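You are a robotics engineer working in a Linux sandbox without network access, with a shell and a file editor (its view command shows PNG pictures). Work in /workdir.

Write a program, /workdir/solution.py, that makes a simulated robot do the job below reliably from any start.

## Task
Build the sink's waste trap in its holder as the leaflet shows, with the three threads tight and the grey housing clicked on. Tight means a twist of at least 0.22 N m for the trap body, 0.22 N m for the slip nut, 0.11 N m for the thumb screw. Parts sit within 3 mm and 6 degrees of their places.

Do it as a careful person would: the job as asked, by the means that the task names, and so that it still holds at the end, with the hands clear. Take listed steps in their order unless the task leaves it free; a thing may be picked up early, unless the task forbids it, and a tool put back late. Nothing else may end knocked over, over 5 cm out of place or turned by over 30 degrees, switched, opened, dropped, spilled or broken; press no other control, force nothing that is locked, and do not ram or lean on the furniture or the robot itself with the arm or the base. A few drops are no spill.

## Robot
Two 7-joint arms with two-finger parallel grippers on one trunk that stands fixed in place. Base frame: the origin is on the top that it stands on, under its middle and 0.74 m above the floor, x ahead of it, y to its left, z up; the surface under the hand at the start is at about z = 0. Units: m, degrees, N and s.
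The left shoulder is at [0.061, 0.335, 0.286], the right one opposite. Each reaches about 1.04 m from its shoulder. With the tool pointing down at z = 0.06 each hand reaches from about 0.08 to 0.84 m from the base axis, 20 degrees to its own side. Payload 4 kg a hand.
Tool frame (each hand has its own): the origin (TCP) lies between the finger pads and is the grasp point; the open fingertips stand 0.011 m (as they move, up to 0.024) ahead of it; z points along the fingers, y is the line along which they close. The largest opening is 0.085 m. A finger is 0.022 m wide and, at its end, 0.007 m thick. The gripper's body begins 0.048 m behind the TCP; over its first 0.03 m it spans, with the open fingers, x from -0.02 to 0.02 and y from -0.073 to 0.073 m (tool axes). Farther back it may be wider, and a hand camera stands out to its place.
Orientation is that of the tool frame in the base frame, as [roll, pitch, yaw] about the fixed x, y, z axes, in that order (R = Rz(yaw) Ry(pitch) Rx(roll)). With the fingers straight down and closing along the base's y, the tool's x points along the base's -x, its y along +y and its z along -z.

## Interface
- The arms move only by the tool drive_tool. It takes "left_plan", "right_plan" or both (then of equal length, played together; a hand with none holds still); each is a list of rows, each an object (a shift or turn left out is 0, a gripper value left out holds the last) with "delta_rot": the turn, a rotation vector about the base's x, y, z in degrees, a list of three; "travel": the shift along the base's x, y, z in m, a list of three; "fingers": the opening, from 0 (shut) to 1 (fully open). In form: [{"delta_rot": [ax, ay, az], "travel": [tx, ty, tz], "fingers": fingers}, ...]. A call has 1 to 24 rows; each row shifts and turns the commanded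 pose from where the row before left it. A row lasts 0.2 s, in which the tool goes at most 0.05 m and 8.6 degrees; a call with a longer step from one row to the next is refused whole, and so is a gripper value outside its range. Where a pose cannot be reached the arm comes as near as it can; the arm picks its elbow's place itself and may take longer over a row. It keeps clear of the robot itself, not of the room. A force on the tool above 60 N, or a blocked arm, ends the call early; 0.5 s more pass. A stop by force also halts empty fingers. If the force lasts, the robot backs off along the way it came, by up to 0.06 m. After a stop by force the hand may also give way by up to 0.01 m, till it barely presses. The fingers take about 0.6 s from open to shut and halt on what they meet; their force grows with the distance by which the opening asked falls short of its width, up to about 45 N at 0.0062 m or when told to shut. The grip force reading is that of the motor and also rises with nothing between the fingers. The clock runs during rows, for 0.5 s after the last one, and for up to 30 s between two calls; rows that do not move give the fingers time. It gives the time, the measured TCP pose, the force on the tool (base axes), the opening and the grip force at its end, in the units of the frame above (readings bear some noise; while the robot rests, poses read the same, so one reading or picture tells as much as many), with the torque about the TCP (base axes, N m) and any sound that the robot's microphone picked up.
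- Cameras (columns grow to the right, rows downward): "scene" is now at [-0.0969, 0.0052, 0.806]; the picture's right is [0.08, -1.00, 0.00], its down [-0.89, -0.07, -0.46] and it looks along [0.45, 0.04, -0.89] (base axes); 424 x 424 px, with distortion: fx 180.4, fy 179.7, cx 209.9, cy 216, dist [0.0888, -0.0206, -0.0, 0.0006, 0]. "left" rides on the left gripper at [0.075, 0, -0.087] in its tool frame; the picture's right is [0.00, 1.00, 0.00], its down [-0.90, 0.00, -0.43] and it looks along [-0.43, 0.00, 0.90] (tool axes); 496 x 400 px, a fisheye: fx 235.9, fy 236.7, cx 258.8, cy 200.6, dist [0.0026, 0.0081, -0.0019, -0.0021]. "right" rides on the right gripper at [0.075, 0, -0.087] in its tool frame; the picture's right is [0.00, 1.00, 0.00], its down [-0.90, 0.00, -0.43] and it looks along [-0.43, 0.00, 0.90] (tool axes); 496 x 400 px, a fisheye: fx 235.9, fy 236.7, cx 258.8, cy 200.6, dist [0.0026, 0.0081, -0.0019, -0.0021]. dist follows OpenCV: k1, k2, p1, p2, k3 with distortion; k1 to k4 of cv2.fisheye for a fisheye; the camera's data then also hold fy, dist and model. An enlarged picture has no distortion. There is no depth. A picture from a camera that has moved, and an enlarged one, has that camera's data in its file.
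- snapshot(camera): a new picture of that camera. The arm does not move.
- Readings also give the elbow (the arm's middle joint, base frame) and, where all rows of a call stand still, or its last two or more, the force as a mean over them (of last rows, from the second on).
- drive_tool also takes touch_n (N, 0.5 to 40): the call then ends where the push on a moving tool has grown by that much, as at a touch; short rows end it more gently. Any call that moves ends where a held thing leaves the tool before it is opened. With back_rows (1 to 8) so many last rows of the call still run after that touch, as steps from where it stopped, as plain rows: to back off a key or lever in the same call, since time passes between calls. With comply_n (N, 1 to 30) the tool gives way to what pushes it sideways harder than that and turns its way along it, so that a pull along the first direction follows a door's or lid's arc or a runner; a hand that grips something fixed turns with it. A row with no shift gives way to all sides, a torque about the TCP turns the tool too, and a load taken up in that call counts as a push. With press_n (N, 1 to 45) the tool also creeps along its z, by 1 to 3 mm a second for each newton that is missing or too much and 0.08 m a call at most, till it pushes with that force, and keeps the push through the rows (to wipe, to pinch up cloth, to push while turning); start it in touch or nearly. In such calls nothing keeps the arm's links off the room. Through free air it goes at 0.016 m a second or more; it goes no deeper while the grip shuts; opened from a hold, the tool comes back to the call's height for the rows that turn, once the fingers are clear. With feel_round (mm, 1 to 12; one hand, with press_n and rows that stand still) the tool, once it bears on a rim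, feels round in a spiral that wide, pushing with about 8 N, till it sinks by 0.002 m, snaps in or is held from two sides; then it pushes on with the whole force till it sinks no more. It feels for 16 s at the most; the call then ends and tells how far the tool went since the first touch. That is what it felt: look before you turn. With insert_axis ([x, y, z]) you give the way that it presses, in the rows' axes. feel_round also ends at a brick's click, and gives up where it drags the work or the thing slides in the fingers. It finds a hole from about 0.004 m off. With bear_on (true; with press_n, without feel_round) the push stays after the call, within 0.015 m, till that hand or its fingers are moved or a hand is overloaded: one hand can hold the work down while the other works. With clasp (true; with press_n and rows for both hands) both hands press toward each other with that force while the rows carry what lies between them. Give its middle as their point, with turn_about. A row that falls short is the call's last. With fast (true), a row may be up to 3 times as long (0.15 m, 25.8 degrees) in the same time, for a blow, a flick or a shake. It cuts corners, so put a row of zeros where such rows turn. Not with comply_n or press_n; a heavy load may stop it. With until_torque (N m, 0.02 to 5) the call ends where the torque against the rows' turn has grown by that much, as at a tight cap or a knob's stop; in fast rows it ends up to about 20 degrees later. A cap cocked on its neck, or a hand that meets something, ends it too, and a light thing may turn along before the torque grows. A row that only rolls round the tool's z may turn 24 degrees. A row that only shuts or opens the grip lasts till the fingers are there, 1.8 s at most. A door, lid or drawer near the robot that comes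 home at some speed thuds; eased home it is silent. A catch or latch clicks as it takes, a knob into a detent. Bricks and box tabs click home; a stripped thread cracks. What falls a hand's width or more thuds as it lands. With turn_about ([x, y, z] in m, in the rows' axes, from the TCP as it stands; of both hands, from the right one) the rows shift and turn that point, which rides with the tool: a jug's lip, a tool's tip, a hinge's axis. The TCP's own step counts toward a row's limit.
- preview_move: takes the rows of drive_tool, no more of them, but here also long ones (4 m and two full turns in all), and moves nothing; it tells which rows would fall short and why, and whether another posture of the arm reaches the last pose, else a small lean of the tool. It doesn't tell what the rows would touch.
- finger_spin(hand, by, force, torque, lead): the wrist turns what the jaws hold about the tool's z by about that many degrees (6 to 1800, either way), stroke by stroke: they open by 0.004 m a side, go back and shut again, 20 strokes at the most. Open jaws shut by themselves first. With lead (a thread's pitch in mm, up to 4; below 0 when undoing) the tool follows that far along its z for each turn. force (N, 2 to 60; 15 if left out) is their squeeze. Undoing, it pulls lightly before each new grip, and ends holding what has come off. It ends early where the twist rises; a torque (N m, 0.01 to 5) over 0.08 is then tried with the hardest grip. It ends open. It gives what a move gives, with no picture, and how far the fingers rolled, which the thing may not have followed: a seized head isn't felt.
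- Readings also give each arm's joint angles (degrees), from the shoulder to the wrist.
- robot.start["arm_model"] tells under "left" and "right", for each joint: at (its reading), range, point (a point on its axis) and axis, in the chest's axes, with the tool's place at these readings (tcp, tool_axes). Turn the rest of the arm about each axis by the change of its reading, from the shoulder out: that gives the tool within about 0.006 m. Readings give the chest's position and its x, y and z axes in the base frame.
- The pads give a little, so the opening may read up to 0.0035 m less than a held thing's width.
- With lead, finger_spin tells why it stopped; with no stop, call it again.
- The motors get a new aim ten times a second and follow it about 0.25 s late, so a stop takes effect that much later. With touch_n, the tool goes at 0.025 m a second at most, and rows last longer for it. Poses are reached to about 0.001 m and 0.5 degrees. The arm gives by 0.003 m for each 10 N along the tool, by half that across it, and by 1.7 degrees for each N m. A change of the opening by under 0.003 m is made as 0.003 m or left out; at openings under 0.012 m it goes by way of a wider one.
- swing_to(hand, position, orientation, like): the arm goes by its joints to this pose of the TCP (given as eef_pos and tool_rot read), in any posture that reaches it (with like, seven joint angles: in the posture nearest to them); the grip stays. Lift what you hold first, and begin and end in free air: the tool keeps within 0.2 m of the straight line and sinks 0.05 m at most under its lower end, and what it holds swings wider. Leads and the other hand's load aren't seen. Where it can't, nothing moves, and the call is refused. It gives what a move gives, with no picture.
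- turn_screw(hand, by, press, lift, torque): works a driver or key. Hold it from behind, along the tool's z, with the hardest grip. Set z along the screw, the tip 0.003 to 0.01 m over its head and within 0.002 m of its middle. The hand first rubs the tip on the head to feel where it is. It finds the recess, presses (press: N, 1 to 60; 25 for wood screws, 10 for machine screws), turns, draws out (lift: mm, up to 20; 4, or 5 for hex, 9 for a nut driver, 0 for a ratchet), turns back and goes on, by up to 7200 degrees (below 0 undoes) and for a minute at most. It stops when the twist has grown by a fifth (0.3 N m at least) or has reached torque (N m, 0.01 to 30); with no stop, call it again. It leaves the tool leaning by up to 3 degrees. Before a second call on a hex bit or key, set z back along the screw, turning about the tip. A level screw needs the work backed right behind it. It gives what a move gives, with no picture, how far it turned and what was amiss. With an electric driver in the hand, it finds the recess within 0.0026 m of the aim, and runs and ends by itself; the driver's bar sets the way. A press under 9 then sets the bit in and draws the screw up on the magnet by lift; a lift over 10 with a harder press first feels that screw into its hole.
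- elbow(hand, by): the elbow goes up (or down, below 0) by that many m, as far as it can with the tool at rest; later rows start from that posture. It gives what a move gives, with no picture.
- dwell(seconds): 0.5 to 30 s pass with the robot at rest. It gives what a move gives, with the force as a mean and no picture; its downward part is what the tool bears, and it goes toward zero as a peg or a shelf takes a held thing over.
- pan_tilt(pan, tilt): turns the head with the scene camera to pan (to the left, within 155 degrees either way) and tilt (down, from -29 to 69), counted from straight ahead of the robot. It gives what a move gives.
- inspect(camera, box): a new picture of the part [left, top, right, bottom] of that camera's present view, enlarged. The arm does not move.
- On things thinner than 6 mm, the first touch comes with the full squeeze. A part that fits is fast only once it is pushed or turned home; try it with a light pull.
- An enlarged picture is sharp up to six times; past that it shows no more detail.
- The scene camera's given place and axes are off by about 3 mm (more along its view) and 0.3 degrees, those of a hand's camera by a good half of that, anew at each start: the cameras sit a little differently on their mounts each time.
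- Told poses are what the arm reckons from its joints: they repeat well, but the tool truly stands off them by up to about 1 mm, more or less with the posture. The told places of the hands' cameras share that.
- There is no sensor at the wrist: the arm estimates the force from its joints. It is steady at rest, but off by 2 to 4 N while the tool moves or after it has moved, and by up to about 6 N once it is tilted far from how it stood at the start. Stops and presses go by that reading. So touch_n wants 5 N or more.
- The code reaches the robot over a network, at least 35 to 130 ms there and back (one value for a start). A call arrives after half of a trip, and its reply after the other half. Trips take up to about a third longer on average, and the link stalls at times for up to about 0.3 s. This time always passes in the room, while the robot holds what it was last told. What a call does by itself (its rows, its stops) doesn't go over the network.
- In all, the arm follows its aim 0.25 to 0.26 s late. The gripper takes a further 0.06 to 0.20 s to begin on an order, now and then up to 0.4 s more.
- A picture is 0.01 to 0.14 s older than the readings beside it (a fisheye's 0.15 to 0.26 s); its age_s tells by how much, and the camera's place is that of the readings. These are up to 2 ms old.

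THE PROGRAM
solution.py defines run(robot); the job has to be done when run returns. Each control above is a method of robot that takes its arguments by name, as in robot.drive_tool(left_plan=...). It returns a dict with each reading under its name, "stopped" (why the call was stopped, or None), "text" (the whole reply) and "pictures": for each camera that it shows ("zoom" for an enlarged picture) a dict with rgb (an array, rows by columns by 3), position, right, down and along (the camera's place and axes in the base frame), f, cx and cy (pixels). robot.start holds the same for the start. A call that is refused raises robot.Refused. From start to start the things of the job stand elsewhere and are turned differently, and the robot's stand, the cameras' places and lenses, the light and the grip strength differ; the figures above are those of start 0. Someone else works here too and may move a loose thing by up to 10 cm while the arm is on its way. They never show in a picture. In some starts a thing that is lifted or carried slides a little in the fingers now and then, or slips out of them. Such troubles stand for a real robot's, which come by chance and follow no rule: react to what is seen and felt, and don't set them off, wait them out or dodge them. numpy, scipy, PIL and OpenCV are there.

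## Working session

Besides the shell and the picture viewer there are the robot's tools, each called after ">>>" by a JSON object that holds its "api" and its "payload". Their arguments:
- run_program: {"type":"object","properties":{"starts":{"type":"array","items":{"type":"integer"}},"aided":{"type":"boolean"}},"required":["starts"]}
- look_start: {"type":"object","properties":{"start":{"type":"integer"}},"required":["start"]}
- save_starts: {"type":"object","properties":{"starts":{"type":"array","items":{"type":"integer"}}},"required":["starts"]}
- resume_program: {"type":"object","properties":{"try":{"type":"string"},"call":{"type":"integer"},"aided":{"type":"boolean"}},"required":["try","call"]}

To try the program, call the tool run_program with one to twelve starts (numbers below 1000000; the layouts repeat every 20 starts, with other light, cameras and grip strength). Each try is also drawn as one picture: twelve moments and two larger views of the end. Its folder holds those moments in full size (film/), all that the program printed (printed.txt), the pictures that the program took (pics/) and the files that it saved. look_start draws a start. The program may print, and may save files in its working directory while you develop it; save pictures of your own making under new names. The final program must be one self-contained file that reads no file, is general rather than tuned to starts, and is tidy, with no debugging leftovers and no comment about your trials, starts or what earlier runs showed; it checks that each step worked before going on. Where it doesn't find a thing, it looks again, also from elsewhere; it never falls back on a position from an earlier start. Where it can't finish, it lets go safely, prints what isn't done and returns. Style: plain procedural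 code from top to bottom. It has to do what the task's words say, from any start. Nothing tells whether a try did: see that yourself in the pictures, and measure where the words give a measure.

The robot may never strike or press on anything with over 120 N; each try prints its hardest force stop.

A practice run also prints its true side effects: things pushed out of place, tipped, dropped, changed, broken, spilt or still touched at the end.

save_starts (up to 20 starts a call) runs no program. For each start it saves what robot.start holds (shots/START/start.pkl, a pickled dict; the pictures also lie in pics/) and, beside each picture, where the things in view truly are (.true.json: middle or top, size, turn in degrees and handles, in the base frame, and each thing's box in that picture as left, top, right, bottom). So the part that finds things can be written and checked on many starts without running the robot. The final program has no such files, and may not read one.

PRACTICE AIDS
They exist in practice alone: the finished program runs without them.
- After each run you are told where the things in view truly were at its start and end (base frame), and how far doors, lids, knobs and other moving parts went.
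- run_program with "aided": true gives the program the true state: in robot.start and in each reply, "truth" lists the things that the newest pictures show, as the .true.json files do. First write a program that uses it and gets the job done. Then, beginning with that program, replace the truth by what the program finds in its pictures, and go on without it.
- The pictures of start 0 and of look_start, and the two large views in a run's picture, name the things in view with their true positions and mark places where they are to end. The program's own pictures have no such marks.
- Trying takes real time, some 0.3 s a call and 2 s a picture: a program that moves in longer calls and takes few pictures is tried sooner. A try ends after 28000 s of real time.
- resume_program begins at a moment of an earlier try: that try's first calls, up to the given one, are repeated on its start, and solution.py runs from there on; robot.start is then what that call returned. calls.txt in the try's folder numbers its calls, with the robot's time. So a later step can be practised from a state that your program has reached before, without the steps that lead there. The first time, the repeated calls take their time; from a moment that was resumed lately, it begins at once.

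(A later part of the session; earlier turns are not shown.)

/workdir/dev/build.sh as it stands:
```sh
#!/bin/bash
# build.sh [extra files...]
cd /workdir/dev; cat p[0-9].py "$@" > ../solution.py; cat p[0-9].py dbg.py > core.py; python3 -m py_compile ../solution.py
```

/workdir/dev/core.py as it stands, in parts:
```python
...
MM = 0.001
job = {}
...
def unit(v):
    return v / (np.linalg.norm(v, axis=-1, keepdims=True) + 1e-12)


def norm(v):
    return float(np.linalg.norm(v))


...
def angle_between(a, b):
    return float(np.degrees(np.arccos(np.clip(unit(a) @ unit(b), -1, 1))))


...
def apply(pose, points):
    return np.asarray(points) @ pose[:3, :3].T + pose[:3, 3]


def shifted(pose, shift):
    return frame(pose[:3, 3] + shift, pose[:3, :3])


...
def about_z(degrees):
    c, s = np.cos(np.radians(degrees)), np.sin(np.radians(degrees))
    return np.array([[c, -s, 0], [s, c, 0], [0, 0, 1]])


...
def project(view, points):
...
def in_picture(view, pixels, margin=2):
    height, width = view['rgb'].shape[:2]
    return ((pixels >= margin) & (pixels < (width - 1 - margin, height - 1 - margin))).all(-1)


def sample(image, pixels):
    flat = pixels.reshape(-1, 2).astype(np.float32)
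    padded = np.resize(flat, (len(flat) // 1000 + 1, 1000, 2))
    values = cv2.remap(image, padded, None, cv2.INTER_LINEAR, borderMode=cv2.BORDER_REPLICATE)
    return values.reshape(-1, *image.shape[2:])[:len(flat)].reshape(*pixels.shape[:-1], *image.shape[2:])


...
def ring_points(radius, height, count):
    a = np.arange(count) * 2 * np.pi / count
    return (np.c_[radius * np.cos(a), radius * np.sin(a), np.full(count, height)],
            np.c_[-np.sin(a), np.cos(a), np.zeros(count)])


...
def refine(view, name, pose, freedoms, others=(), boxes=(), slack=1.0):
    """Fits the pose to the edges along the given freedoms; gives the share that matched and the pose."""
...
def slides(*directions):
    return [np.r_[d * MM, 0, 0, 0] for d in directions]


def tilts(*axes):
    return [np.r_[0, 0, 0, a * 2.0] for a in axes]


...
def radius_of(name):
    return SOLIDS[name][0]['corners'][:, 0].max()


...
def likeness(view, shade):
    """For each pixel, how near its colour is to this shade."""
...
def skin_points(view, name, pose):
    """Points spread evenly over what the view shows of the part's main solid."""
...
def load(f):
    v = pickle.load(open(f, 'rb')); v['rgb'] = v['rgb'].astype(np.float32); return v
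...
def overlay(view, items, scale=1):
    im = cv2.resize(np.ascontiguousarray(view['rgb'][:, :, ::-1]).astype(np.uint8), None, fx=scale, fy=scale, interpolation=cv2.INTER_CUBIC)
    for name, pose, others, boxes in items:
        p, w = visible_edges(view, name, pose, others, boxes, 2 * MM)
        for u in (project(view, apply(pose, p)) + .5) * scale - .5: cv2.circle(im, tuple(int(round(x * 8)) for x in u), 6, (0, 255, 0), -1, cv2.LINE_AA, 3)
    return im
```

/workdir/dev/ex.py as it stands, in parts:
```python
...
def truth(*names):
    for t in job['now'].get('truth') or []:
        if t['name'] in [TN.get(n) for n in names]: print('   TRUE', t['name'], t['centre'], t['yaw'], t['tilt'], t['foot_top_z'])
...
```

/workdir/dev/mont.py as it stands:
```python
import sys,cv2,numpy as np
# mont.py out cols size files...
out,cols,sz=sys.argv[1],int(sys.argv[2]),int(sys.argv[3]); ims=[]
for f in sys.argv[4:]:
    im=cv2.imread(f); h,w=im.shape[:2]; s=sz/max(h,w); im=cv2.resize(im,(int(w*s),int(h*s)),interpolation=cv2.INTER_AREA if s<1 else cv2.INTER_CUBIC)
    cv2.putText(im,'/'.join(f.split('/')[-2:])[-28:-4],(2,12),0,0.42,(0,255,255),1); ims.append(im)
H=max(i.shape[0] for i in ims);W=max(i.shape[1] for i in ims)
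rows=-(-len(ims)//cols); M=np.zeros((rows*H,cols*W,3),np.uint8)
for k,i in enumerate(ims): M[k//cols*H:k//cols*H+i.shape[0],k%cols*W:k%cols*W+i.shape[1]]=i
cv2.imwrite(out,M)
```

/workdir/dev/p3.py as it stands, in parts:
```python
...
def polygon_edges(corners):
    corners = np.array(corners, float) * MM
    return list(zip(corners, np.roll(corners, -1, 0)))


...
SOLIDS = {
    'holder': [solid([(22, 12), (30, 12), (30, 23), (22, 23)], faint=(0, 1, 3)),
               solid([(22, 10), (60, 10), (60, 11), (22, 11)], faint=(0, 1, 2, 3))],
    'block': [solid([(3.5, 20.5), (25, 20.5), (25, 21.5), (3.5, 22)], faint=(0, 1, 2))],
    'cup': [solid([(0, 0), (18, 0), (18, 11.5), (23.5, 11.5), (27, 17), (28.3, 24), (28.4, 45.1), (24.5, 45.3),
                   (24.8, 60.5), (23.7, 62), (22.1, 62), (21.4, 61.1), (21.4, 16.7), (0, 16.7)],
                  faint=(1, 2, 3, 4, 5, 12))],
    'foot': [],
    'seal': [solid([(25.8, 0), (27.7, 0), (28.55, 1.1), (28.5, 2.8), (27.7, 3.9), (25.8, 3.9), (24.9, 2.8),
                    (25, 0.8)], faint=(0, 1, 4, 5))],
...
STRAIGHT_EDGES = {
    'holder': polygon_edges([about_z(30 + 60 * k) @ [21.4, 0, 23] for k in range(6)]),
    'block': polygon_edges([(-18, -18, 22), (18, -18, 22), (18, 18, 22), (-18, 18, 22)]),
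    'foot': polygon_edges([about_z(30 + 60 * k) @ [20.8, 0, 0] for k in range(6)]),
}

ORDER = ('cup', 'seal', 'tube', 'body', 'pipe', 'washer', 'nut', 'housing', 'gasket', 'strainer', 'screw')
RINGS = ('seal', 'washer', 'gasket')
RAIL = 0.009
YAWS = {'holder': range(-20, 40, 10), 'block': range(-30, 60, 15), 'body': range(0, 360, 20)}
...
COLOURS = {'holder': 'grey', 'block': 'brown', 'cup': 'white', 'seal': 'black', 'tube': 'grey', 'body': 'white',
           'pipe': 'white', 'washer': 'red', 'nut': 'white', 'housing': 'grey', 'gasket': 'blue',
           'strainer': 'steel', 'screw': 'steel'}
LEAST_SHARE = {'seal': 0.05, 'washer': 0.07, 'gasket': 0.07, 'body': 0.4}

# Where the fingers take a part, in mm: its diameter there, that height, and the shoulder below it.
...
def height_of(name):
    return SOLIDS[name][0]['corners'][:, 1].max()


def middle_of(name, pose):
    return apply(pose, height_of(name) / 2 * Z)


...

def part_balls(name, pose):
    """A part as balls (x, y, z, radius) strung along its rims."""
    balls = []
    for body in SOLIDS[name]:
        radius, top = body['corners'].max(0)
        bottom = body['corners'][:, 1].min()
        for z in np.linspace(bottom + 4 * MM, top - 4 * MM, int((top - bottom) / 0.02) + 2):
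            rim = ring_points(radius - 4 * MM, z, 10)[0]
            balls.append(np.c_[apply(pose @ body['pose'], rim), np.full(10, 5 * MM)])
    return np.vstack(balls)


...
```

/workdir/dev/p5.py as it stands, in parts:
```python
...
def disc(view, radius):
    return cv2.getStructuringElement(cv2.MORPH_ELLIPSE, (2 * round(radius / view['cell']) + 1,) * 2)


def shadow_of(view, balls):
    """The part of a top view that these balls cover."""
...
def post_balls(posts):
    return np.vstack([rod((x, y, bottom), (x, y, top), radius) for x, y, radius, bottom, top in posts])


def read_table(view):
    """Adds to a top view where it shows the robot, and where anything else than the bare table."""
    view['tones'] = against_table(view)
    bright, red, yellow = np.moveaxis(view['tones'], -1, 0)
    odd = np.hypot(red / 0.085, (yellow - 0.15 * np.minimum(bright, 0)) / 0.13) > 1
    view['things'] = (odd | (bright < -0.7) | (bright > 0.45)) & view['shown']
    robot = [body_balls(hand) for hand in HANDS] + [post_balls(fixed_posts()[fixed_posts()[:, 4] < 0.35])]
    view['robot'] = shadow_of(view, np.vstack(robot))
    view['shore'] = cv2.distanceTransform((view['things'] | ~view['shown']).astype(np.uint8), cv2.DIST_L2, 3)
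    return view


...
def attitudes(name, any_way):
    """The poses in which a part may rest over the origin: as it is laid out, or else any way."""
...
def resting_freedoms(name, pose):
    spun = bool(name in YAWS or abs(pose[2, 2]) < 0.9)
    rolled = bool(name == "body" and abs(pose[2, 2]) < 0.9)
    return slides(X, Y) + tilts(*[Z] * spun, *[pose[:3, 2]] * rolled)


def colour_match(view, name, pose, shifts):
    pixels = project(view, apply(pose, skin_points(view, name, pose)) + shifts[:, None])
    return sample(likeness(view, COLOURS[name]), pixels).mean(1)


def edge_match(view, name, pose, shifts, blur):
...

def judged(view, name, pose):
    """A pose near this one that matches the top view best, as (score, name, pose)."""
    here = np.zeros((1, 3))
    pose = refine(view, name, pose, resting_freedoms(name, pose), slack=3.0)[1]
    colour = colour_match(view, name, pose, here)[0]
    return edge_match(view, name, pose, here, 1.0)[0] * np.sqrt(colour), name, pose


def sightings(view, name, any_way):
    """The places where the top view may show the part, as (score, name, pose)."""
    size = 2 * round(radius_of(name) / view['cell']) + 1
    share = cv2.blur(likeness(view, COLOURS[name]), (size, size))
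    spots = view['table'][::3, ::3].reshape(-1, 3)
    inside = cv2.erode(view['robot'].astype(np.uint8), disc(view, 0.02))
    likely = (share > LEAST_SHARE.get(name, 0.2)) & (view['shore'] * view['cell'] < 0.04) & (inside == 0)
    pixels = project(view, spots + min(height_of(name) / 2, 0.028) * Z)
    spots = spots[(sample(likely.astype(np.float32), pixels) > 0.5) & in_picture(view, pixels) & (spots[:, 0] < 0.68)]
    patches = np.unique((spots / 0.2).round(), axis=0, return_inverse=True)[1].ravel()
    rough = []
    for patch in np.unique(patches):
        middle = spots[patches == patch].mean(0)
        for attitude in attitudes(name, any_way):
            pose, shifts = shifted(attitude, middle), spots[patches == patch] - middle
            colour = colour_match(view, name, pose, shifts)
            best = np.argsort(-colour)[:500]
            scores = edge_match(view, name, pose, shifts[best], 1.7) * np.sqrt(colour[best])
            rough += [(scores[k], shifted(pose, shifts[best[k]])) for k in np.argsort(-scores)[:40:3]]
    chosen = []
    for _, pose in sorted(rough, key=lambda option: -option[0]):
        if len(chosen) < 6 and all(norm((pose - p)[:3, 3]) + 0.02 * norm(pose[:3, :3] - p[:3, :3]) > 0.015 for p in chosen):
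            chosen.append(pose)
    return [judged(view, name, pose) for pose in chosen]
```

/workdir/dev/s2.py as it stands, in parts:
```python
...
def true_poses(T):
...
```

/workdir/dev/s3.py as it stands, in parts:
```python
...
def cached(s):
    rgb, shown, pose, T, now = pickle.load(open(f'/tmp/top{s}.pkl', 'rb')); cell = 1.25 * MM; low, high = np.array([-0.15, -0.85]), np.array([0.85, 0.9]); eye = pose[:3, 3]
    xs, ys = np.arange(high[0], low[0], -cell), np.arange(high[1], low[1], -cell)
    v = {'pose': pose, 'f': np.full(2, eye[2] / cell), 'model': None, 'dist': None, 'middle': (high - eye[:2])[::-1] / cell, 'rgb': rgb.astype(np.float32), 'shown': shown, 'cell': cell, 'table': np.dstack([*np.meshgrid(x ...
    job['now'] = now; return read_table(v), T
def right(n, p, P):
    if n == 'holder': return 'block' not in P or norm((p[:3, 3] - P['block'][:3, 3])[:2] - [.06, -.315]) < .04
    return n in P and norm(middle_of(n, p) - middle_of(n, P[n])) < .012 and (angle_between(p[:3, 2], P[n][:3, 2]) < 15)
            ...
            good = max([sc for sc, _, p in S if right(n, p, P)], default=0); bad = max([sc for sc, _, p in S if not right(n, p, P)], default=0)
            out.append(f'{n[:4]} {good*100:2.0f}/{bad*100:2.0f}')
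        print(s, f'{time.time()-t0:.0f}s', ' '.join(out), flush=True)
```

View /tmp/m.png

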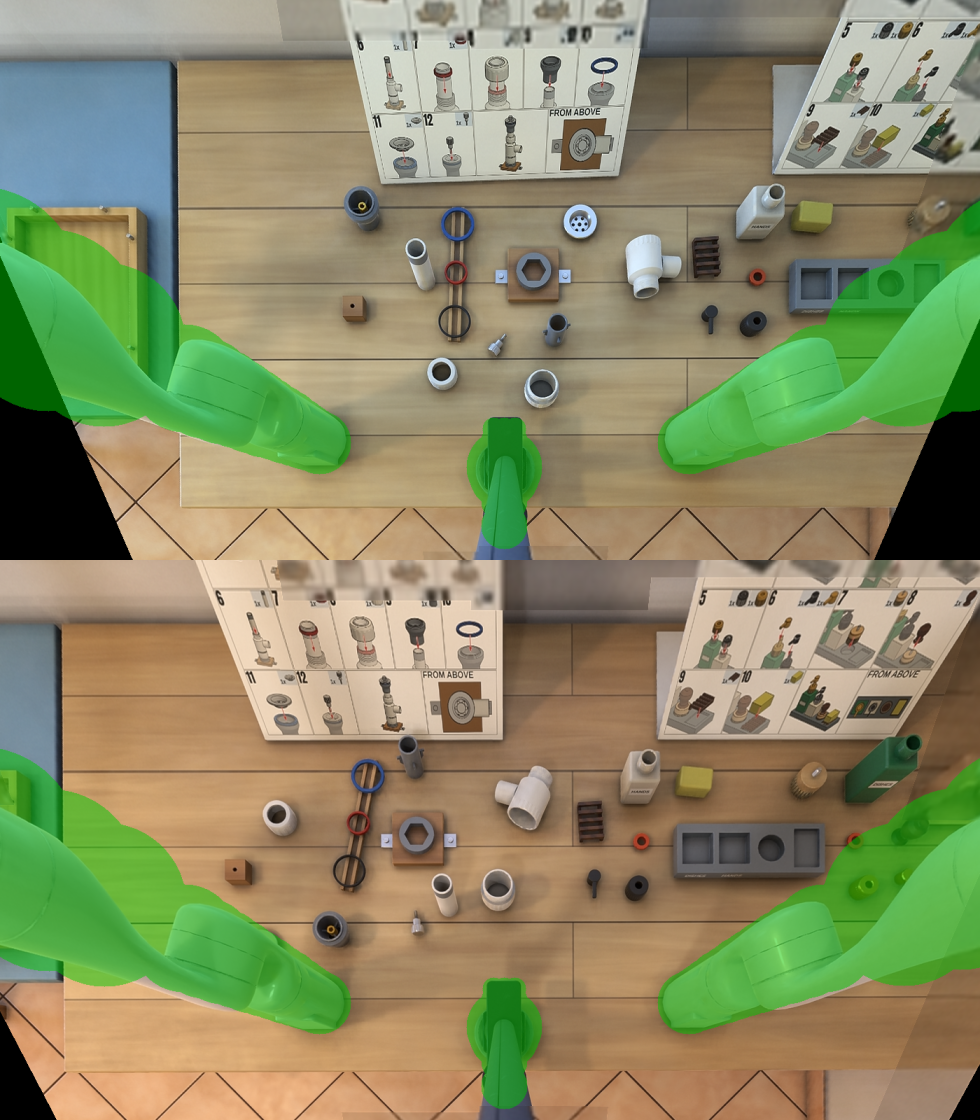

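```bash
cd /workdir/dev; python3 - <<'E'
s=open('p5.py').read()
s=s.replace('''def judged(view, name, pose):''','''def outline(view, name, pose):
    """The convex outline of the part in a view, in pixels."""
    rims = [apply(body['pose'], ring_points(r, z, 24)[0]) for body in SOLIDS[name] for r, z in body['corners']]
    return cv2.convexHull(project(view, apply(pose, np.vstack(rims))).astype(np.float32))[:, 0]


def apartness(view, name, pose, shifts):
    """How much of the picture just around the part is bare table."""
    corners = outline(view, name, pose)
    ends = np.roll(corners, -1, 0)
    lengths = np.cumsum(np.linalg.norm(ends - corners, axis=1))
    k = np.searchsorted(lengths, (np.arange(24) + 0.5) / 24 * lengths[-1])
    along = unit(ends - corners)[k]
    halo = ends[k] - along * (lengths[k] - (np.arange(24) + 0.5) / 24 * lengths[-1])[:, None]
    halo += np.c_[along[:, 1], -along[:, 0]] * 6 * MM / view['cell']
    middle = middle_of(name, pose)
    moves = project(view, middle + shifts) - project(view, middle)
    return 1 - sample(view['things'].astype(np.float32), halo + moves[:, None]).mean(1)


def match(view, name, pose, shifts, blur):
    """How well colour, edges and surroundings fit the part at each of these shifts."""
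    scores = np.sqrt(colour_match(view, name, pose, shifts)) * (0.3 + 0.7 * apartness(view, name, pose, shifts))
    best = np.argsort(-scores)[:400]
    edges = np.zeros(len(shifts))
    edges[best] = edge_match(view, name, pose, shifts[best], blur)
    return scores * edges


def judged(view, name, pose):''')
s=s.replace('''    here = np.zeros((1, 3))
    pose = refine(view, name, pose, resting_freedoms(name, pose), slack=3.0)[1]
    colour = colour_match(view, name, pose, here)[0]
    return edge_match(view, name, pose, here, 1.0)[0] * np.sqrt(colour), name, pose
''','''    pose = refine(view, name, pose, resting_freedoms(name, pose), slack=3.0)[1]
    return match(view, name, pose, np.zeros((1, 3)), 1.0)[0], name, pose
''')
s=s.replace('''            colour = colour_match(view, name, pose, shifts)
            best = np.argsort(-colour)[:500]
            scores = edge_match(view, name, pose, shifts[best], 1.7) * np.sqrt(colour[best])
            rough += [(scores[k], shifted(pose, shifts[best[k]])) for k in np.argsort(-scores)[:40:3]]
''','''            scores = match(view, name, pose, shifts, 1.7)
            rough += [(scores[k], shifted(pose, shifts[k])) for k in np.argsort(-scores)[:40:3]]
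''')
s=s.replace("return 1 - sample(view['things'].astype(np.float32), halo","return 1 - sample(view['things'], halo")
s=s.replace("view['things'] = (odd | (bright < -0.7) | (bright > 0.45)) & view['shown']","things = (odd | (bright < -0.7) | (bright > 0.45)) & view['shown']\n    view['things'] = things.astype(np.float32)")
s=s.replace("(view['things'] | ~view['shown'])","(things | ~view['shown'])")
open('p5.py','w').write(s)
s=open('p3.py').read()
s=s.replace("""    'holder': polygon_edges([about_z(30 + 60 * k) @ [21.4, 0, 23] for k in range(6)]),""","""    'holder': polygon_edges([about_z(30 + 60 * k) @ [21.4, 0, 23] for k in range(6)]),""")
open('p3.py','w').write(s)
s=open('s3.py').read()
s=s.replace("out.append(f'{n[:4]} {good*100:2.0f}/{bad*100:2.0f}')","""w = max([x for x in S if not right(n, x[2], P)], key=lambda x: x[0], default=None); who = ''
            if w and bad > .75 * good:
                m = middle_of(n, w[2]); near = min(P, key=lambda k: norm(middle_of(k, P[k]) - m)); who = '(' + (near[:4] if norm((middle_of(near, P[near]) - m)[:2]) < .04 else '%.2f,%.2f' % tuple(m[:2])) + ')'
            out.append(f'{n[:4]} {good*100:2.0f}/{bad*100:2.0f}{who}')""")
open('s3.py','w').write(s)
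E
./build.sh dbg.py e28.py; export OMP_NUM_THREADS=1; python3 s3.py $(seq 100 109) > /tmp/a.txt 2>&1 & python3 s3.py $(seq 110 119) > /tmp/b.txt 2>&1; wait; cat /tmp/a.txt /tmp/b.txt
```

```text
100 23s hold 58/46(hous) bloc 49/22 cup 49/39(nut) seal 74/19 tube 41/37(pipe) body 60/32 pipe 49/20 wash 57/11 nut 71/25 hous 48/29 gask 70/ 6 stra 58/45(cup) scre 32/22
101 28s hold 57/35 bloc 42/17 cup 49/27 seal 55/14 tube 42/37(pipe) body 55/28 pipe 49/15 wash 43/12 nut  0/25(stra) hous 45/24 gask 61/21 stra 68/29 scre 28/24(0.35,0.11)
102 28s hold 45/44(hous) bloc 40/21 cup 47/33 seal 62/15 tube 27/24(pipe) body 47/23 pipe 35/17 wash 56/ 7 nut 58/25 hous 36/23 gask 64/ 5 stra 40/33(nut) scre  0/18(0.34,-0.10)
103 26s hold 54/41(hous) bloc 38/19 cup 42/32(0.56,0.25) seal 63/15 tube 38/36(pipe) body 50/27 pipe 36/15 wash 55/ 9 nut 51/25 hous 38/27 gask 61/ 4 stra 55/34 scre  0/18(nut)
104 29s hold 53/46(hous) bloc 48/19 cup 49/41(nut) seal 72/16 tube 44/39(pipe) body 53/32 pipe 58/18 wash 60/12 nut 70/29 hous 46/24 gask 67/ 5 stra 71/45 scre 35/25
105 29s hold 54/53(hous) bloc 27/14 cup 48/35 seal 69/17 tube 38/17 body 51/24 pipe  0/15(0.33,-0.28) wash 60/12 nut 57/23 hous 47/31 gask 64/ 5 stra 61/40 scre 32/24
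106 25s hold 38/40(hous) bloc 37/20 cup 51/35 seal 53/15 tube 38/31(pipe) body 42/20 pipe 47/17 wash 48/ 8 nut 60/23 hous 34/19 gask 58/ 5 stra 49/34 scre 30/19
107 26s hold 57/61(hous) bloc 49/24 cup 53/36 seal 57/19 tube 40/36(pipe) body 63/30 pipe 56/16 wash 50/11 nut 61/28 hous 51/32 gask 67/ 5 stra  0/38(cup) scre 39/22
108 22s hold 55/47(hous) bloc 45/22 cup 55/37 seal 72/16 tube 34/39(pipe) body 55/27 pipe 44/17 wash 65/10 nut 58/31 hous 40/25 gask 69/ 4 stra 67/30 scre  0/24(0.33,-0.20)
109 21s hold 45/43(hous) bloc 41/19 cup 47/30 seal 62/16 tube 36/35(pipe) body 43/22 pipe  0/16(0.42,-0.41) wash 58/11 nut 45/26 hous 43/25 gask 64/ 4 stra 52/27 scre  0/15(0.35,0.01)
110 27s hold 53/51(hous) bloc 47/24 cup 59/34 seal 73/18 tube 45/35(pipe) body 61/31 pipe 43/17 wash 64/ 9 nut 49/30 hous 46/26 gask 74/ 4 stra 68/37 scre 39/21
111 28s hold 53/51(hous) bloc 49/20 cup 57/39 seal 75/16 tube 36/31(pipe) body 50/25 pipe 47/20 wash 56/10 nut 57/30 hous 45/23 gask 69/ 6 stra 67/33 scre  0/23(0.36,0.01)
112 30s hold 46/43(hous) bloc 45/18 cup  0/34(nut) seal 59/15 tube 40/29 body 54/27 pipe 36/20 wash 48/10 nut 68/17 hous 39/19 gask 62/ 6 stra 51/38(nut) scre 31/23
113 27s hold 60/49(hous) bloc 43/21 cup 56/39 seal 71/18 tube 49/47(pipe) body 45/25 pipe 56/29 wash 61/10 nut 69/29 hous 47/30 gask 69/ 7 stra 70/41 scre 36/21
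114 22s hold 48/38(hous) bloc 42/19 cup 32/31(nut) seal 69/16 tube 37/26 body 49/25 pipe 33/16 wash 45/11 nut 52/25 hous 33/21 gask 63/ 4 stra 67/31 scre  0/21(0.34,-0.12)
115 24s hold 51/45(hous) bloc 43/18 cup 39/25 seal 63/14 tube 43/38(pipe) body 55/27 pipe 45/23 wash 51/ 8 nut 58/21 hous 43/27 gask 57/ 3 stra 61/35 scre 31/19
116 19s hold 56/56(hous) bloc 47/19 cup 48/36 seal 70/18 tube 50/31 body 51/27 pipe 47/21 wash 58/12 nut 64/31 hous 50/23 gask 68/ 4 stra 64/41 scre  0/23(0.33,-0.20)
117 21s hold 56/44(hous) bloc 46/24 cup 51/36 seal 70/16 tube 44/22 body 51/25 pipe 37/17 wash 51/12 nut 57/28 hous 40/26 gask 65/ 4 stra 68/34 scre 30/24(0.35,-0.20)
118 31s hold 61/38 bloc 23/14 cup 53/41(nut) seal 64/17 tube 43/38(pipe) body 53/25 pipe 44/20 wash 55/12 nut 78/29 hous 27/34(cup) gask 66/ 6 stra 53/45(cup) scre 33/25
119 19s hold 49/43(hous) bloc 41/20 cup 48/36 seal 68/16 tube 40/36(pipe) body 45/26 pipe 45/16 wash 61/10 nut 63/26 hous 44/27 gask 70/ 5 stra 40/39(nut) scre 26/21(0.34,-0.21)
```

```bash
cd /workdir/dev; cat > s4.py <<'E'
from s3 import *
ims=[]
for s in range(100,120):
    v,T=cached(s); P=true_poses(T); p=P['screw']
    sc,_,p2=judged(v,'screw',p); u=project(v,middle_of('screw',p)).round().astype(int)
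    here=np.zeros((1,3)); size = 2 * round(radius_of('screw') / v['cell']) + 1
    share = cv2.blur(likeness(v, 'steel'), (size, size))
    print(s, round(sc,2), colour_match(v,'screw',p2,here).round(2), apartness(v,'screw',p2,here).round(2), share[u[1],u[0]].round(2), round(angle_between(p[:3,2],p2[:3,2])), (middle_of('screw',p2)-middle_of('screw',p)).round(4), np.median(sample(v['tones'],project(v,apply(p2,skin_points(v,'screw',p2)))),0).round(2))
    crop=dict(v,rgb=v['rgb'][u[1]-30:u[1]+30,u[0]-30:u[0]+30],middle=v['middle']-u+30)
    ims.append(overlay(crop,[('screw',p2,(),())],3))
cv2.imwrite('/tmp/m.png',np.vstack([np.hstack(ims[i:i+5]) for i in range(0,20,5)]))
E
OMP_NUM_THREADS=1 python3 s4.py
```

```text
100 0.33 [0.71] [0.98] 0.59 1 [ 0.0061 -0.0009  0.    ] [ 0.   -0.13 -0.27]
101 0.28 [0.62] [1.] 0.66 0 [0.001  0.0066 0.    ] [ 0.31 -0.12 -0.21]
102 0.22 [0.48] [0.84] 0.37 1 [-0.002  -0.0016  0.    ] [ 0.06 -0.09 -0.17]
103 0.2 [0.47] [0.97] 0.31 2 [-0.0018 -0.0055  0.    ] [ 0.14 -0.08 -0.13]
104 0.35 [0.82] [1.] 0.56 1 [-0.0014  0.0007  0.    ] [ 0.14 -0.15 -0.29]
105 0.32 [0.64] [0.99] 0.37 0 [0.0023 0.0017 0.    ] [-0.13 -0.11 -0.23]
106 0.3 [0.7] [1.] 0.35 1 [0.0012 0.0033 0.    ] [ 0.24 -0.17 -0.32]
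107 0.39 [0.69] [0.96] 0.58 0 [-0.0002  0.0022  0.    ] [ 0.1  -0.13 -0.26]
108 0.28 [0.62] [0.83] 0.29 0 [-0.0045 -0.0002  0.    ] [-0.17 -0.12 -0.24]
109 0.2 [0.67] [0.83] 0.36 0 [ 0.0012 -0.0035  0.    ] [ 0.09 -0.12 -0.25]
110 0.38 [0.73] [1.] 0.45 2 [ 0.0003 -0.0018  0.    ] [ 0.19 -0.15 -0.28]
111 0.24 [0.6] [0.89] 0.27 9 [-0.001   0.0067  0.    ] [-0.   -0.11 -0.19]
112 0.17 [0.43] [0.88] 0.21 2 [ 0.0044 -0.0029  0.    ] [-0.32 -0.07 -0.15]
113 0.36 [0.78] [1.] 0.67 1 [ 0.0011 -0.0031  0.    ] [ 0.09 -0.13 -0.26]
114 0.26 [0.56] [0.95] 0.43 0 [-0.0017 -0.0047  0.    ] [-0.16 -0.1  -0.22]
115 0.31 [0.66] [1.] 0.35 1 [0.0021 0.0011 0.    ] [ 0.16 -0.1  -0.21]
116 0.21 [0.66] [0.8] 0.52 1 [-0.0055  0.0018  0.    ] [ 0.08 -0.13 -0.23]
117 0.29 [0.65] [1.] 0.34 1 [0.0001 0.0024 0.    ] [ 0.07 -0.11 -0.23]
118 0.33 [0.68] [0.95] 0.26 1 [0.0052 0.0009 0.    ] [-0.01 -0.12 -0.23]
119 0.18 [0.39] [1.] 0.54 4 [ 0.0008 -0.0027  0.    ] [-0.25 -0.05 -0.14]
```

View /tmp/m.png

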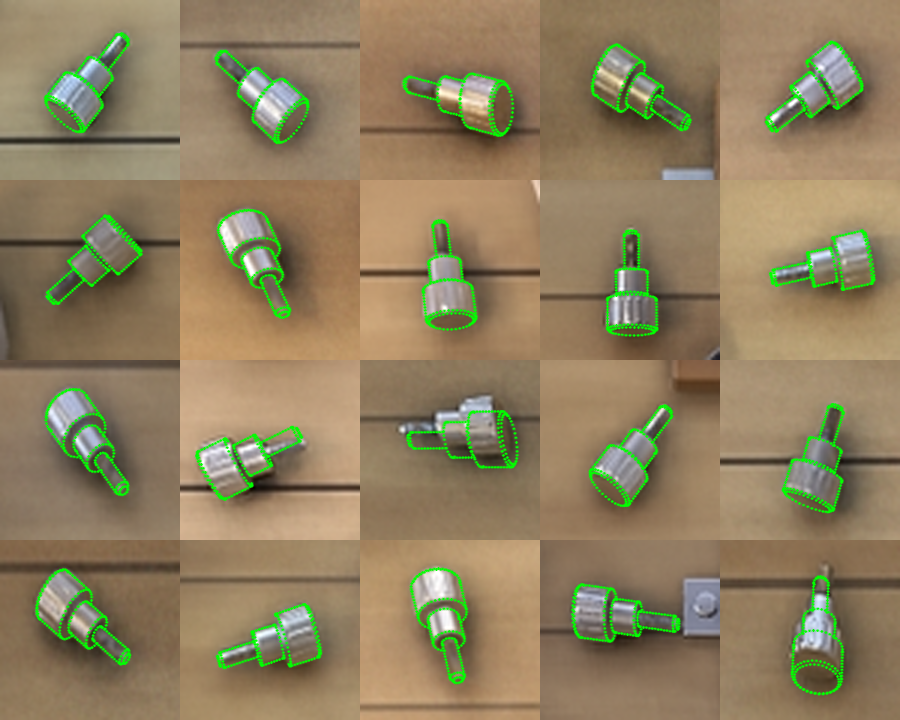

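```bash
cd /workdir/dev; grep -hE "finger_spin|press_n|feel_round" e1[3-9].py e2[0-7].py | cut -c1-230 | sort -u | head -30; python3 - <<'E'
import pickle,glob
T=pickle.load(open(glob.glob('/workdir/runs/036_start100/truth.pkl')[0],'rb'))
for n,t in T.items(): print(n,t['centre'],t['size'],t['foot_top_z'])
E
```

```text
        r = act('finger_spin', hand=hand, by=120, force=20, torque=tq, lead=2); brief(hand, f'spin {tq}')
        r = act('finger_spin', hand=hand, by=1500, force=20, torque=0.45, lead=2); brief(hand, 'spin')
        r = act('finger_spin', hand=hand, by=360 if k else 180, force=20, torque=0.3, lead=2); brief(hand, 'spin'); print(job['now'][hand + '_tool_rot'], [k for k in r if not k.startswith(('left', 'right_'))])
    r = act('finger_spin', hand=h, **kw); LAST = r['stopped']; brief(h, 'spin'); print('   rolled', r.get('fingers rolled'), r.get('strokes'), r['right_wrist_force'], r['right_moment'])
    r = act('finger_spin', hand=h, **kw); brief(h, 'spin'); print('   rolled', r.get('fingers rolled'), r.get('strokes'))
    r = drive(h, [{}] * 3, press_n=8, feel_round=4, insert_axis=[0, 0, -1]); brief(h, 'feel'); print({k: v for k, v in r.items() if not k.startswith(('left', 'right', 'pic', 'text', 'chest'))})
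trap cup [0.138, -0.062, 0.031] [0.056, 0.056, 0.062] [0.0, 0.062]
cup seal [0.265, 0.089, 0.011] [0.056, 0.056, 0.004] [0.009, 0.013]
dip tube [0.24, -0.087, 0.03] [0.048, 0.048, 0.06] [0.0, 0.06]
inlet pipe [0.341, 0.14, 0.048] [0.031, 0.031, 0.096] [0.0, 0.096]
pipe washer [0.35, 0.086, 0.012] [0.039, 0.039, 0.006] [0.009, 0.015]
waste gasket [0.435, 0.083, 0.011] [0.057, 0.057, 0.004] [0.009, 0.014]
waste strainer [0.439, -0.132, 0.006] [0.058, 0.058, 0.012] [0.0, 0.012]
trap body [0.347, -0.256, 0.025] [0.089, 0.056, 0.082] [-0.012, 0.062]
slip nut [0.173, 0.11, 0.012] [0.049, 0.049, 0.024] [0.0, 0.024]
waste housing [0.451, 0.243, 0.023] [0.057, 0.057, 0.046] [0.0, 0.046]
thumb screw [0.226, 0.011, 0.01] [0.02, 0.02, 0.041] [0.0, 0.02]
trap leaflet [0.614, 0.012, 0.133] [0.42, 0.193, 0.265] [0.0, 0.265]
seal rest [0.35, 0.086, 0.005] [0.022, 0.235, 0.009] [0.0, 0.009]
soap grate [0.378, -0.355, 0.007] [0.042, 0.064, 0.014] [0.0, 0.014]
short flask [0.438, -0.435, 0.04] [0.052, 0.052, 0.08] [0.0, 0.08]
screw block [0.288, 0.265, 0.011] [0.036, 0.036, 0.022] [0.0, 0.022]
bamboo tray [0.308, 0.75, 0.018] [0.226, 0.3, 0.036] [0.0, 0.036]
stone stand [0.323, -0.632, 0.011] [0.258, 0.086, 0.022] [0.0, 0.022]
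black collar [0.258, -0.435, 0.013] [0.035, 0.035, 0.025] [0.0, 0.025]
tall flask [0.438, -0.835, 0.055] [0.052, 0.052, 0.11] [0.0, 0.11]
bristle head [0.443, -0.735, 0.023] [0.045, 0.045, 0.046] [0.0, 0.046]
```

```bash
cd /workdir/dev; cat e27.py; cut -c1-260 ../runs/035_start0/printed.txt | tail -25; grep -h -i "snap" ../runs/030_start0/printed.txt | cut -c1-300 | head -3
```

```text
ALL = {'cup': .012, 'seal': .0573, 'tube': .037, 'body': .061, 'pipe': .097, 'washer': .143, 'nut': .129, 'housing': .175, 'gasket': .2174, 'strainer': .213, 'screw': .204}
def spin(h, **kw):
    global LAST
    r = act('finger_spin', hand=h, **kw); LAST = r['stopped']; brief(h, 'spin'); print('   rolled', r.get('fingers rolled'), r.get('strokes'), r['right_wrist_force'], r['right_moment'])
def run(robot):
    setup0(robot, ALL); h = 'left'; o = 'right'
    job['poses']['body'] = frame(AX + .061 * Z, about_z(39))
    job['poses']['block'] = frame([.2932, .2642, 0])
    up(h, 0.33); park(h)
    opts = []
    for sp in range(0, 360, 15):
        for lean in (90, -90):
            R = downward(sp, lean); g = frame(AX + .184 * Z + (8 * MM - tip_reach(.04)) * R[:, 2], R)
            room, q = posture(o, [shifted(g, -.08 * R[:, 2]), g], gripper_balls(.07), obstacles(*ALL))
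            if room > .005: opts.append((room, sp, lean, q, g)); print(round(room, 3), sp, lean, R[:, 2], R[:, 0], q)
    room, sp, lean, q, g = max(opts, key=lambda o: o[0] + .003 * o[4][2, 0])
    set_fingers(o, .07); travel(o, q, shifted(g, -.08 * g[:3, 2])); drive(o, [{}] * 3)
    p = refit(o, 'housing', job['poses']['housing'], slides(X, Y, Z), 'housing_side', rad=.045, others=[(n, job['poses'][n]) for n in ('strainer', 'screw', 'nut', 'pipe')])
    g = shifted(g, (p[:3, 3] - AX) * [1, 1, 0]); settle(o, g); brief(o, 'at'); set_fingers(o, .03); brief(o, 'hold')
    act('snapshot', camera=o); truth('housing')
    t = frame([.3478, -.0498, .204 + .028 + tip_reach(.02)], downward(0))
    room, q = posture(h, [backed(t), t], gripper_balls(.04), obstacles(*ALL), joints_of(h)); print(room, q)
    set_fingers(h, .036)
    for stop in find_way(h, q, tool_balls(h), obstacles()): swing_along(h, stop)
    settle(h, t); brief(h, 'at screw')
    for i in range(5):
        spin(h, by=720, force=15, torque=0.16, lead=1)
        act('snapshot', camera=h); truth('screw', 'housing')
        if LAST: break
    for tq in (0.2, 0.25, 0.3, 0.4, 0.5):
        spin(h, by=90, force=15, torque=tq, lead=1)
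        act('snapshot', camera=h); truth('screw', 'housing')
def r_last(): return ''
   TRUE thumb screw [0.349, -0.049, 0.223] -88.0 0 [0.203, 0.244]
spin t 1467.7 l [0.3486, -0.0487, 0.2507] F [-1.2, -0.8, -0.1] M [0.22, 0.0, -0.06] w 0.0292 0.0 the twist at the wrist rose to the torque asked for ['fingers rolled: 400.0', 'strokes: 4', 'stopped: the twist at the wrist rose to the torque asked for']
   rolled 400.0 4 [0.5, -2.2, 0.5] [-0.14, -0.09, 0.01]
   TRUE waste housing [0.349, -0.049, 0.2] 105.0 0 [0.177, 0.223]
   TRUE thumb screw [0.349, -0.049, 0.222] -166.0 0 [0.201, 0.243]
spin t 1479.7 l [0.3487, -0.0487, 0.2508] F [0.8, 0.2, -1.5] M [-0.07, 0.22, -0.07] w 0.0292 0.1 the twist at the wrist rose to the torque asked for ['fingers rolled: 2.0', 'strokes: 2', 'stopped: the twist at the wrist rose to the torque asked for']
   rolled 2.0 2 [-0.8, -2.7, 1.1] [-0.3, -0.24, -0.14]
   TRUE waste housing [0.349, -0.049, 0.2] 105.0 0 [0.177, 0.223]
   TRUE thumb screw [0.349, -0.049, 0.222] 178.0 0 [0.201, 0.242]
spin t 1498.9 l [0.3484, -0.0487, 0.2509] F [-1.1, -0.4, -1.2] M [0.09, -0.09, 0.0] w 0.0292 0.0 the twist at the wrist rose to the torque asked for ['fingers rolled: 22.0', 'strokes: 2', 'stopped: the twist at the wrist rose to the torque asked for']
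   rolled 22.0 2 [1.0, -2.3, 0.4] [-0.13, -0.11, 0.08]
   TRUE waste housing [0.349, -0.05, 0.2] 105.0 0 [0.177, 0.223]
   TRUE thumb screw [0.349, -0.049, 0.222] 159.0 0 [0.201, 0.242]
spin t 1519.9 l [0.349, -0.0496, 0.2502] F [-0.8, -0.9, 0.0] M [0.22, 0.03, -0.12] w 0.0292 0.0 the twist at the wrist rose to the torque asked for ['fingers rolled: 57.0', 'strokes: 3', 'stopped: the twist at the wrist rose to the torque asked for']
   rolled 57.0 3 [1.0, -2.7, 0.2] [-0.03, 0.02, 0.12]
   TRUE waste housing [0.349, -0.05, 0.2] 105.0 0 [0.177, 0.223]
   TRUE thumb screw [0.349, -0.049, 0.222] 131.0 0 [0.201, 0.242]
spin t 1542.9 l [0.3494, -0.0499, 0.25] F [0.5, -1.1, -0.2] M [0.21, 0.16, -0.01] w 0.0292 0.1  ['fingers rolled: 90.0', 'strokes: 3']
   rolled 90.0 3 [-0.7, -3.0, 0.0] [-0.04, -0.01, -0.08]
   TRUE waste housing [0.349, -0.049, 0.2] 105.0 0 [0.177, 0.223]
   TRUE thumb screw [0.349, -0.049, 0.222] 121.0 0 [0.201, 0.242]
spin t 1573.4 l [0.3491, -0.0488, 0.2509] F [-3.1, -0.9, -1.0] M [0.24, -0.3, -0.03] w 0.0292 0.1  ['fingers rolled: 90.0', 'strokes: 3']
   rolled 90.0 3 [-0.6, -1.0, 0.7] [-0.25, 0.06, -0.2]
   TRUE waste housing [0.349, -0.05, 0.2] 105.0 0 [0.177, 0.223]
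   TRUE thumb screw [0.349, -0.049, 0.222] 109.0 0 [0.201, 0.242]
  tr7 t 851.8 l [0.3488, -0.0507, 0.2265] F [-2.9, 1.8, 18.7] M [0.48, -0.06, 0.06] w 0.0573 43.1  ['heard: snap']
```

```bash
cd /workdir/dev; python3 - <<'E'
s=open('p3.py').read()
a=s.index('def part_balls')
s=s[:a]+'''def outer_sides(body):
    """The rising sides of a solid's profile, as (radius, bottom, top)."""
    ends = zip(body['corners'], np.roll(body['corners'], -1, 0))
    return [(max(r0, r1), z0, z1) for (r0, z0), (r1, z1) in ends if z1 - z0 > 0.9 * MM]


def solid_balls(body, pose):
    balls = []
    for radius, bottom, top in outer_sides(body):
        size = min(radius, 5 * MM)
        inset = min(size, (top - bottom) / 2)
        for z in np.linspace(bottom + inset, top - inset, int((top - bottom) / 0.013) + 1):
            rim = ring_points(radius - size, z, int(radius / (2.2 * MM)) + 1)[0]
            balls.append(np.c_[apply(pose @ body['pose'], rim), np.full(len(rim), size)])
    return np.vstack(balls)


def part_balls(name, pose):
    """A part as balls (x, y, z, radius) under its skin."""
    return np.vstack([solid_balls(body, pose) for body in SOLIDS[name]])


def part_posts(name, pose):
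    """A part as upright cylinders (x, y, radius, bottom, top)."""
    if name in FOOTPRINTS:
        return np.array([(*apply(pose, [x, y, 0])[:2], radius, 0, top) for x, y, radius, top in FOOTPRINTS[name]])
    posts = []
    for body in SOLIDS[name]:
        place = pose @ body['pose']
        if abs(place[2, 2]) > 0.98:
            for radius, bottom, top in outer_sides(body):
                ends = apply(place, [bottom * Z, top * Z])
                posts.append((*ends.mean(0)[:2], radius, *np.sort(ends[:, 2])))
        else:
            posts += [(x, y, radius, z - radius, z + radius) for x, y, z, radius in solid_balls(body, pose)]
    return np.array(posts)
'''
s=s.replace("""    'holder': polygon_edges([about_z(30 + 60 * k) @ [21.4, 0, 23] for k in range(6)]),
""","""    'holder': polygon_edges([about_z(30 + 60 * k) @ [21.4, 0, 23] for k in range(6)])
    + polygon_edges([(-43, -43, 12), (43, -43, 12), (43, 43, 12), (-43, 43, 12)]),
""")
s=s.replace("""    'foot': polygon_edges([about_z(30 + 60 * k) @ [20.8, 0, 0] for k in range(6)]),
}
""","""}
FOOTPRINTS = {
    'holder': MM * np.array([(0, 0, 30, 23), (0, 0, 43, 12), (0, 56, 15, 8), (0, -56, 15, 8)]
                            + [(x, y, 17, 12) for x in (-29, 29) for y in (-29, 29)]),
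    'block': MM * np.array([(x, y, 11, 22) for x in (-9, 9) for y in (-9, 9)]),
}
""")
s=s.replace("    'foot': [],\n","")
s=s.replace("""LEAST_SHARE = {'seal': 0.05, 'washer': 0.07, 'gasket': 0.07, 'body': 0.4}
""","""LEAST_SHARE = {'seal': 0.05, 'washer': 0.07, 'gasket': 0.07, 'body': 0.4, 'screw': 0.15}
# The match that counts as a find; what is easiest to tell from the rest is looked for first.
LEAST_MATCH = {'seal': 0.32, 'washer': 0.28, 'gasket': 0.32, 'nut': 0.37, 'body': 0.35, 'cup': 0.28,
               'strainer': 0.33, 'pipe': 0.26, 'holder': 0.3, 'housing': 0.23, 'tube': 0.23, 'block': 0.2,
               'screw': 0.16}
""")
open('p3.py','w').write(s)

s=open('p5.py').read()
s=s.replace('''    spun = bool(name in YAWS or abs(pose[2, 2]) < 0.9)
    rolled = bool(name == "body" and abs(pose[2, 2]) < 0.9)
    return slides(X, Y) + tilts(*[Z] * spun, *[pose[:3, 2]] * rolled)
''','''    if abs(pose[2, 2]) > 0.9:
        return slides(X, Y) + (tilts(Z) if name in YAWS else [])
    return slides(X, Y) + (tilts(Z, pose[:3, 2]) if name == 'body' else tilts(Z))
''')
a=s.index('def sightings')
s=s[:a]+'''def covered(view, margin):
    """The part of a top view that the known things cover."""
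    cover = np.zeros(view['shown'].shape, np.uint8)
    for name, pose in job['poses'].items():
        cv2.fillConvexPoly(cover, outline(view, name, pose).round().astype(np.int32), 1)
    return cv2.dilate(cover, disc(view, margin)).astype(bool)


def sightings(view, name, any_way):
    """The places where the top view may show the part, as (score, name, pose)."""
    size = 2 * round(radius_of(name) / view['cell']) + 1
    known = covered(view, 3 * MM)
    share = cv2.blur(likeness(view, COLOURS[name]) * ~known, (size, size))
    hidden = cv2.erode(view['robot'].astype(np.uint8), disc(view, 0.02)) | known
    likely = (share > LEAST_SHARE.get(name, 0.2)) & (view['shore'] * view['cell'] < 0.04) & (hidden == 0)
    step = 2 if name == 'screw' else 3
    spots = view['table'][::step, ::step].reshape(-1, 3)
    pixels = project(view, spots + min(height_of(name) / 2, 0.028) * Z)
    spots = spots[(sample(likely.astype(np.float32), pixels) > 0.5) & in_picture(view, pixels) & (spots[:, 0] < 0.68)]
    for doubted, place in job['doubts']:
        if doubted == name:
            spots = spots[np.linalg.norm((spots - place)[:, :2], axis=1) > 0.015]
    patches = np.unique((spots / 0.2).round(), axis=0, return_inverse=True)[1].ravel()
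    rough = []
    for patch in np.unique(patches):
        middle = spots[patches == patch].mean(0)
        for attitude in attitudes(name, any_way):
            pose, shifts = shifted(attitude, middle), spots[patches == patch] - middle
            scores = match(view, name, pose, shifts, 1.7)
            rough += [(scores[k], shifted(pose, shifts[k])) for k in np.argsort(-scores)[:40:3]]
    chosen = []
    for _, pose in sorted(rough, key=lambda option: -option[0]):
        if len(chosen) < 6 and all(norm((pose - p)[:3] * [0.02, 0.02, 0.02, 1]) > 0.012 for p in chosen):
            chosen.append(pose)
    return [judged(view, name, pose) for pose in chosen]


def identify(view):
    """Looks in a top view for everything whose place is not known."""
    for name, least in LEAST_MATCH.items():
        if name not in job['poses'] and name not in held_names():
            found = sightings(view, name, name in job['handled'])
            score, _, pose = max(found, key=lambda option: option[0], default=(0, name, None))
            if score > least:
                job['poses'][name] = pose


def rail_posts():
    """The thin rest of the rings, which lies along the line through them."""
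    places = [job['poses'][name][:3, 3] for name in RINGS if name in job['poses'] and name not in job['handled']]
    if len(places) == 3:
        along = unit(places[2] - places[0])
        line = np.linspace(places[0] - 0.027 * along, places[2] + 0.027 * along, 22)
        job['rail'] = np.array([(x, y, 0.011, 0, RAIL) for x, y, _ in line])
    return job['rail']


def clutter_in(view):
    """Whatever else is on the table, as posts that are as tall as the picture allows."""
    things = cv2.morphologyEx(view['things'], cv2.MORPH_OPEN, disc(view, 2.5 * MM))
    things = cv2.morphologyEx(things, cv2.MORPH_CLOSE, disc(view, 6 * MM)).astype(np.uint8)
    patches = cv2.connectedComponentsWithStats(1 - things)
    things |= (patches[2][:, 4] * view['cell'] ** 2 < 0.004)[patches[1]]
    fixtures = np.vstack([rail_posts(), part_posts('holder', job['poses']['holder'])])
    known = covered(view, 6 * MM) | view['robot'] | shadow_of(view, post_balls(fixtures))
    strange = cv2.morphologyEx(things * ~known, cv2.MORPH_OPEN, disc(view, 5 * MM))
    shore = cv2.distanceTransform(things | ~view['shown'], cv2.DIST_L2, 3) * view['cell']
    paper = cv2.blur(likeness(view, 'white') * strange, disc(view, 0.07).shape)
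    paper = cv2.dilate((paper > 0.3).astype(np.uint8), disc(view, 0.08)) > 0
    room = (cv2.dilate(strange, disc(view, 4 * MM)) | (known & things) | ~view['shown']).astype(np.float32)
    posts = []
    for step, zone in ((7, shore < 0.04), (28, shore > 0.03)):
        cells = (strange * zone * (view['table'][..., 0] > 0))[::step, ::step] > 0
        feet, heights = view['table'][::step, ::step][cells], np.arange(0.006, 0.28, 0.006)
        filled = sample(room, project(view, feet[:, None] + heights[:, None] * Z)) > 0.5
        tops = 0.006 + 0.006 * np.cumprod(filled, axis=1).sum(1)
        limit = np.where(paper, 0.012 + 1.5 * shore, TALLEST)[::step, ::step][cells]
        size = np.full(len(feet), 0.75 * step * view['cell'])
        posts.append(np.c_[feet[:, :2], size, 0 * size, np.minimum(tops, limit)])
    return np.vstack(posts)


TALLEST = 0.15


def held_names():
    return [name for name, _ in job['load'].values()]
'''
open('p5.py','w').write(s)
E
cat > s5.py <<'E'
from s3 import *
def fresh(): job.update(poses={}, load={}, doubts=[], handled=set(), rail=np.zeros((0,5)))
if __name__ == '__main__':
  for s in map(int, sys.argv[1:]):
    t0 = time.time(); v, T = cached(s); P = true_poses(T); fresh(); identify(v); out = []
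    for n in LEAST_MATCH:
        if n not in job['poses']: out.append(n + ' MISSING'); continue
        p = job['poses'][n]; sc = match(v, n, p, np.zeros((1, 3)), 1.0)[0]
        if not right(n, p, P): out.append(f'{n} WRONG {sc:.2f} {middle_of(n,p).round(2)}')
        elif sc < 1.25 * LEAST_MATCH[n] or n == 'holder': out.append(f'{n} {sc:.2f}')
    t1 = time.time(); C = clutter_in(v)
    print(s, f'{t1-t0:.0f}s {time.time()-t1:.1f}s', len(C), '; '.join(out), flush=True)
    pickle.dump((job['poses'], C, job['rail']), open(f'/tmp/found{s}.pkl', 'wb'))
    im = overlay(v, [(n, p, (), ()) for n, p in job['poses'].items()])
    for x, y, r, _, h in C:
        c = cv2.applyColorMap(np.uint8([[min(255, h * 1600)]]), cv2.COLORMAP_JET)[0, 0].tolist()
        cv2.circle(im, project(v, np.array([x, y, 0])).round().astype(int).tolist(), int(r / v['cell'] * .55), c, -1)
    cv2.imwrite(f'/tmp/cl{s}.png', im[100:720, 100:1300])
E
./build.sh dbg.py e28.py; export OMP_NUM_THREADS=1; python3 s5.py $(seq 100 109) > /tmp/a.txt 2>&1 & python3 s5.py $(seq 110 119) > /tmp/b.txt 2>&1; wait; cat /tmp/a.txt /tmp/b.txt
```

```text
100 21s 0.3s 2258 holder 0.42
101 26s 0.3s 2514 nut MISSING; holder 0.42
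102 25s 0.4s 2349 strainer 0.40; holder 0.35; tube 0.27
103 28s 0.3s 2425 holder 0.37; screw 0.20
104 28s 0.3s 2244 holder 0.43
105 29s 0.3s 2169 pipe MISSING; holder 0.43
Traceback (most recent call last):
  File "/workdir/dev/s5.py", line 11, in <module>
    t1 = time.time(); C = clutter_in(v)
                          ~~~~~~~~~~^^^
  File "/workdir/dev/core.py", line 1165, in clutter_in
    fixtures = np.vstack([rail_posts(), part_posts('holder', job['poses']['holder'])])
                                                             ~~~~~~~~~~~~^^^^^^^^^^
KeyError: 'holder'
110 26s 0.3s 2409 holder 0.42
111 26s 0.3s 2293 holder 0.41
112 27s 0.4s 2499 cup MISSING; holder 0.34
113 27s 0.3s 2264 holder 0.46
114 20s 0.3s 2614 cup 0.32; holder 0.38
115 23s 0.3s 2460 holder 0.37
116 20s 0.3s 2246 holder 0.44; screw WRONG 0.20 [ 0.34 -0.21  0.01]
117 21s 0.3s 2244 holder 0.40
118 31s 0.3s 2219 holder 0.51; housing 0.27; block 0.24
119 20s 0.3s 2187 strainer 0.40; holder 0.36
```

```bash
cd /workdir/dev; python3 mont.py /tmp/m.png 1 1200 /tmp/cl119.png 2>/dev/null; python3 -c "
import cv2,numpy as np
cv2.imwrite('/tmp/m.png',np.vstack([cv2.imread(f'/tmp/cl{s}.png') for s in (119,116)]))"
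```

```text
(no output)
```

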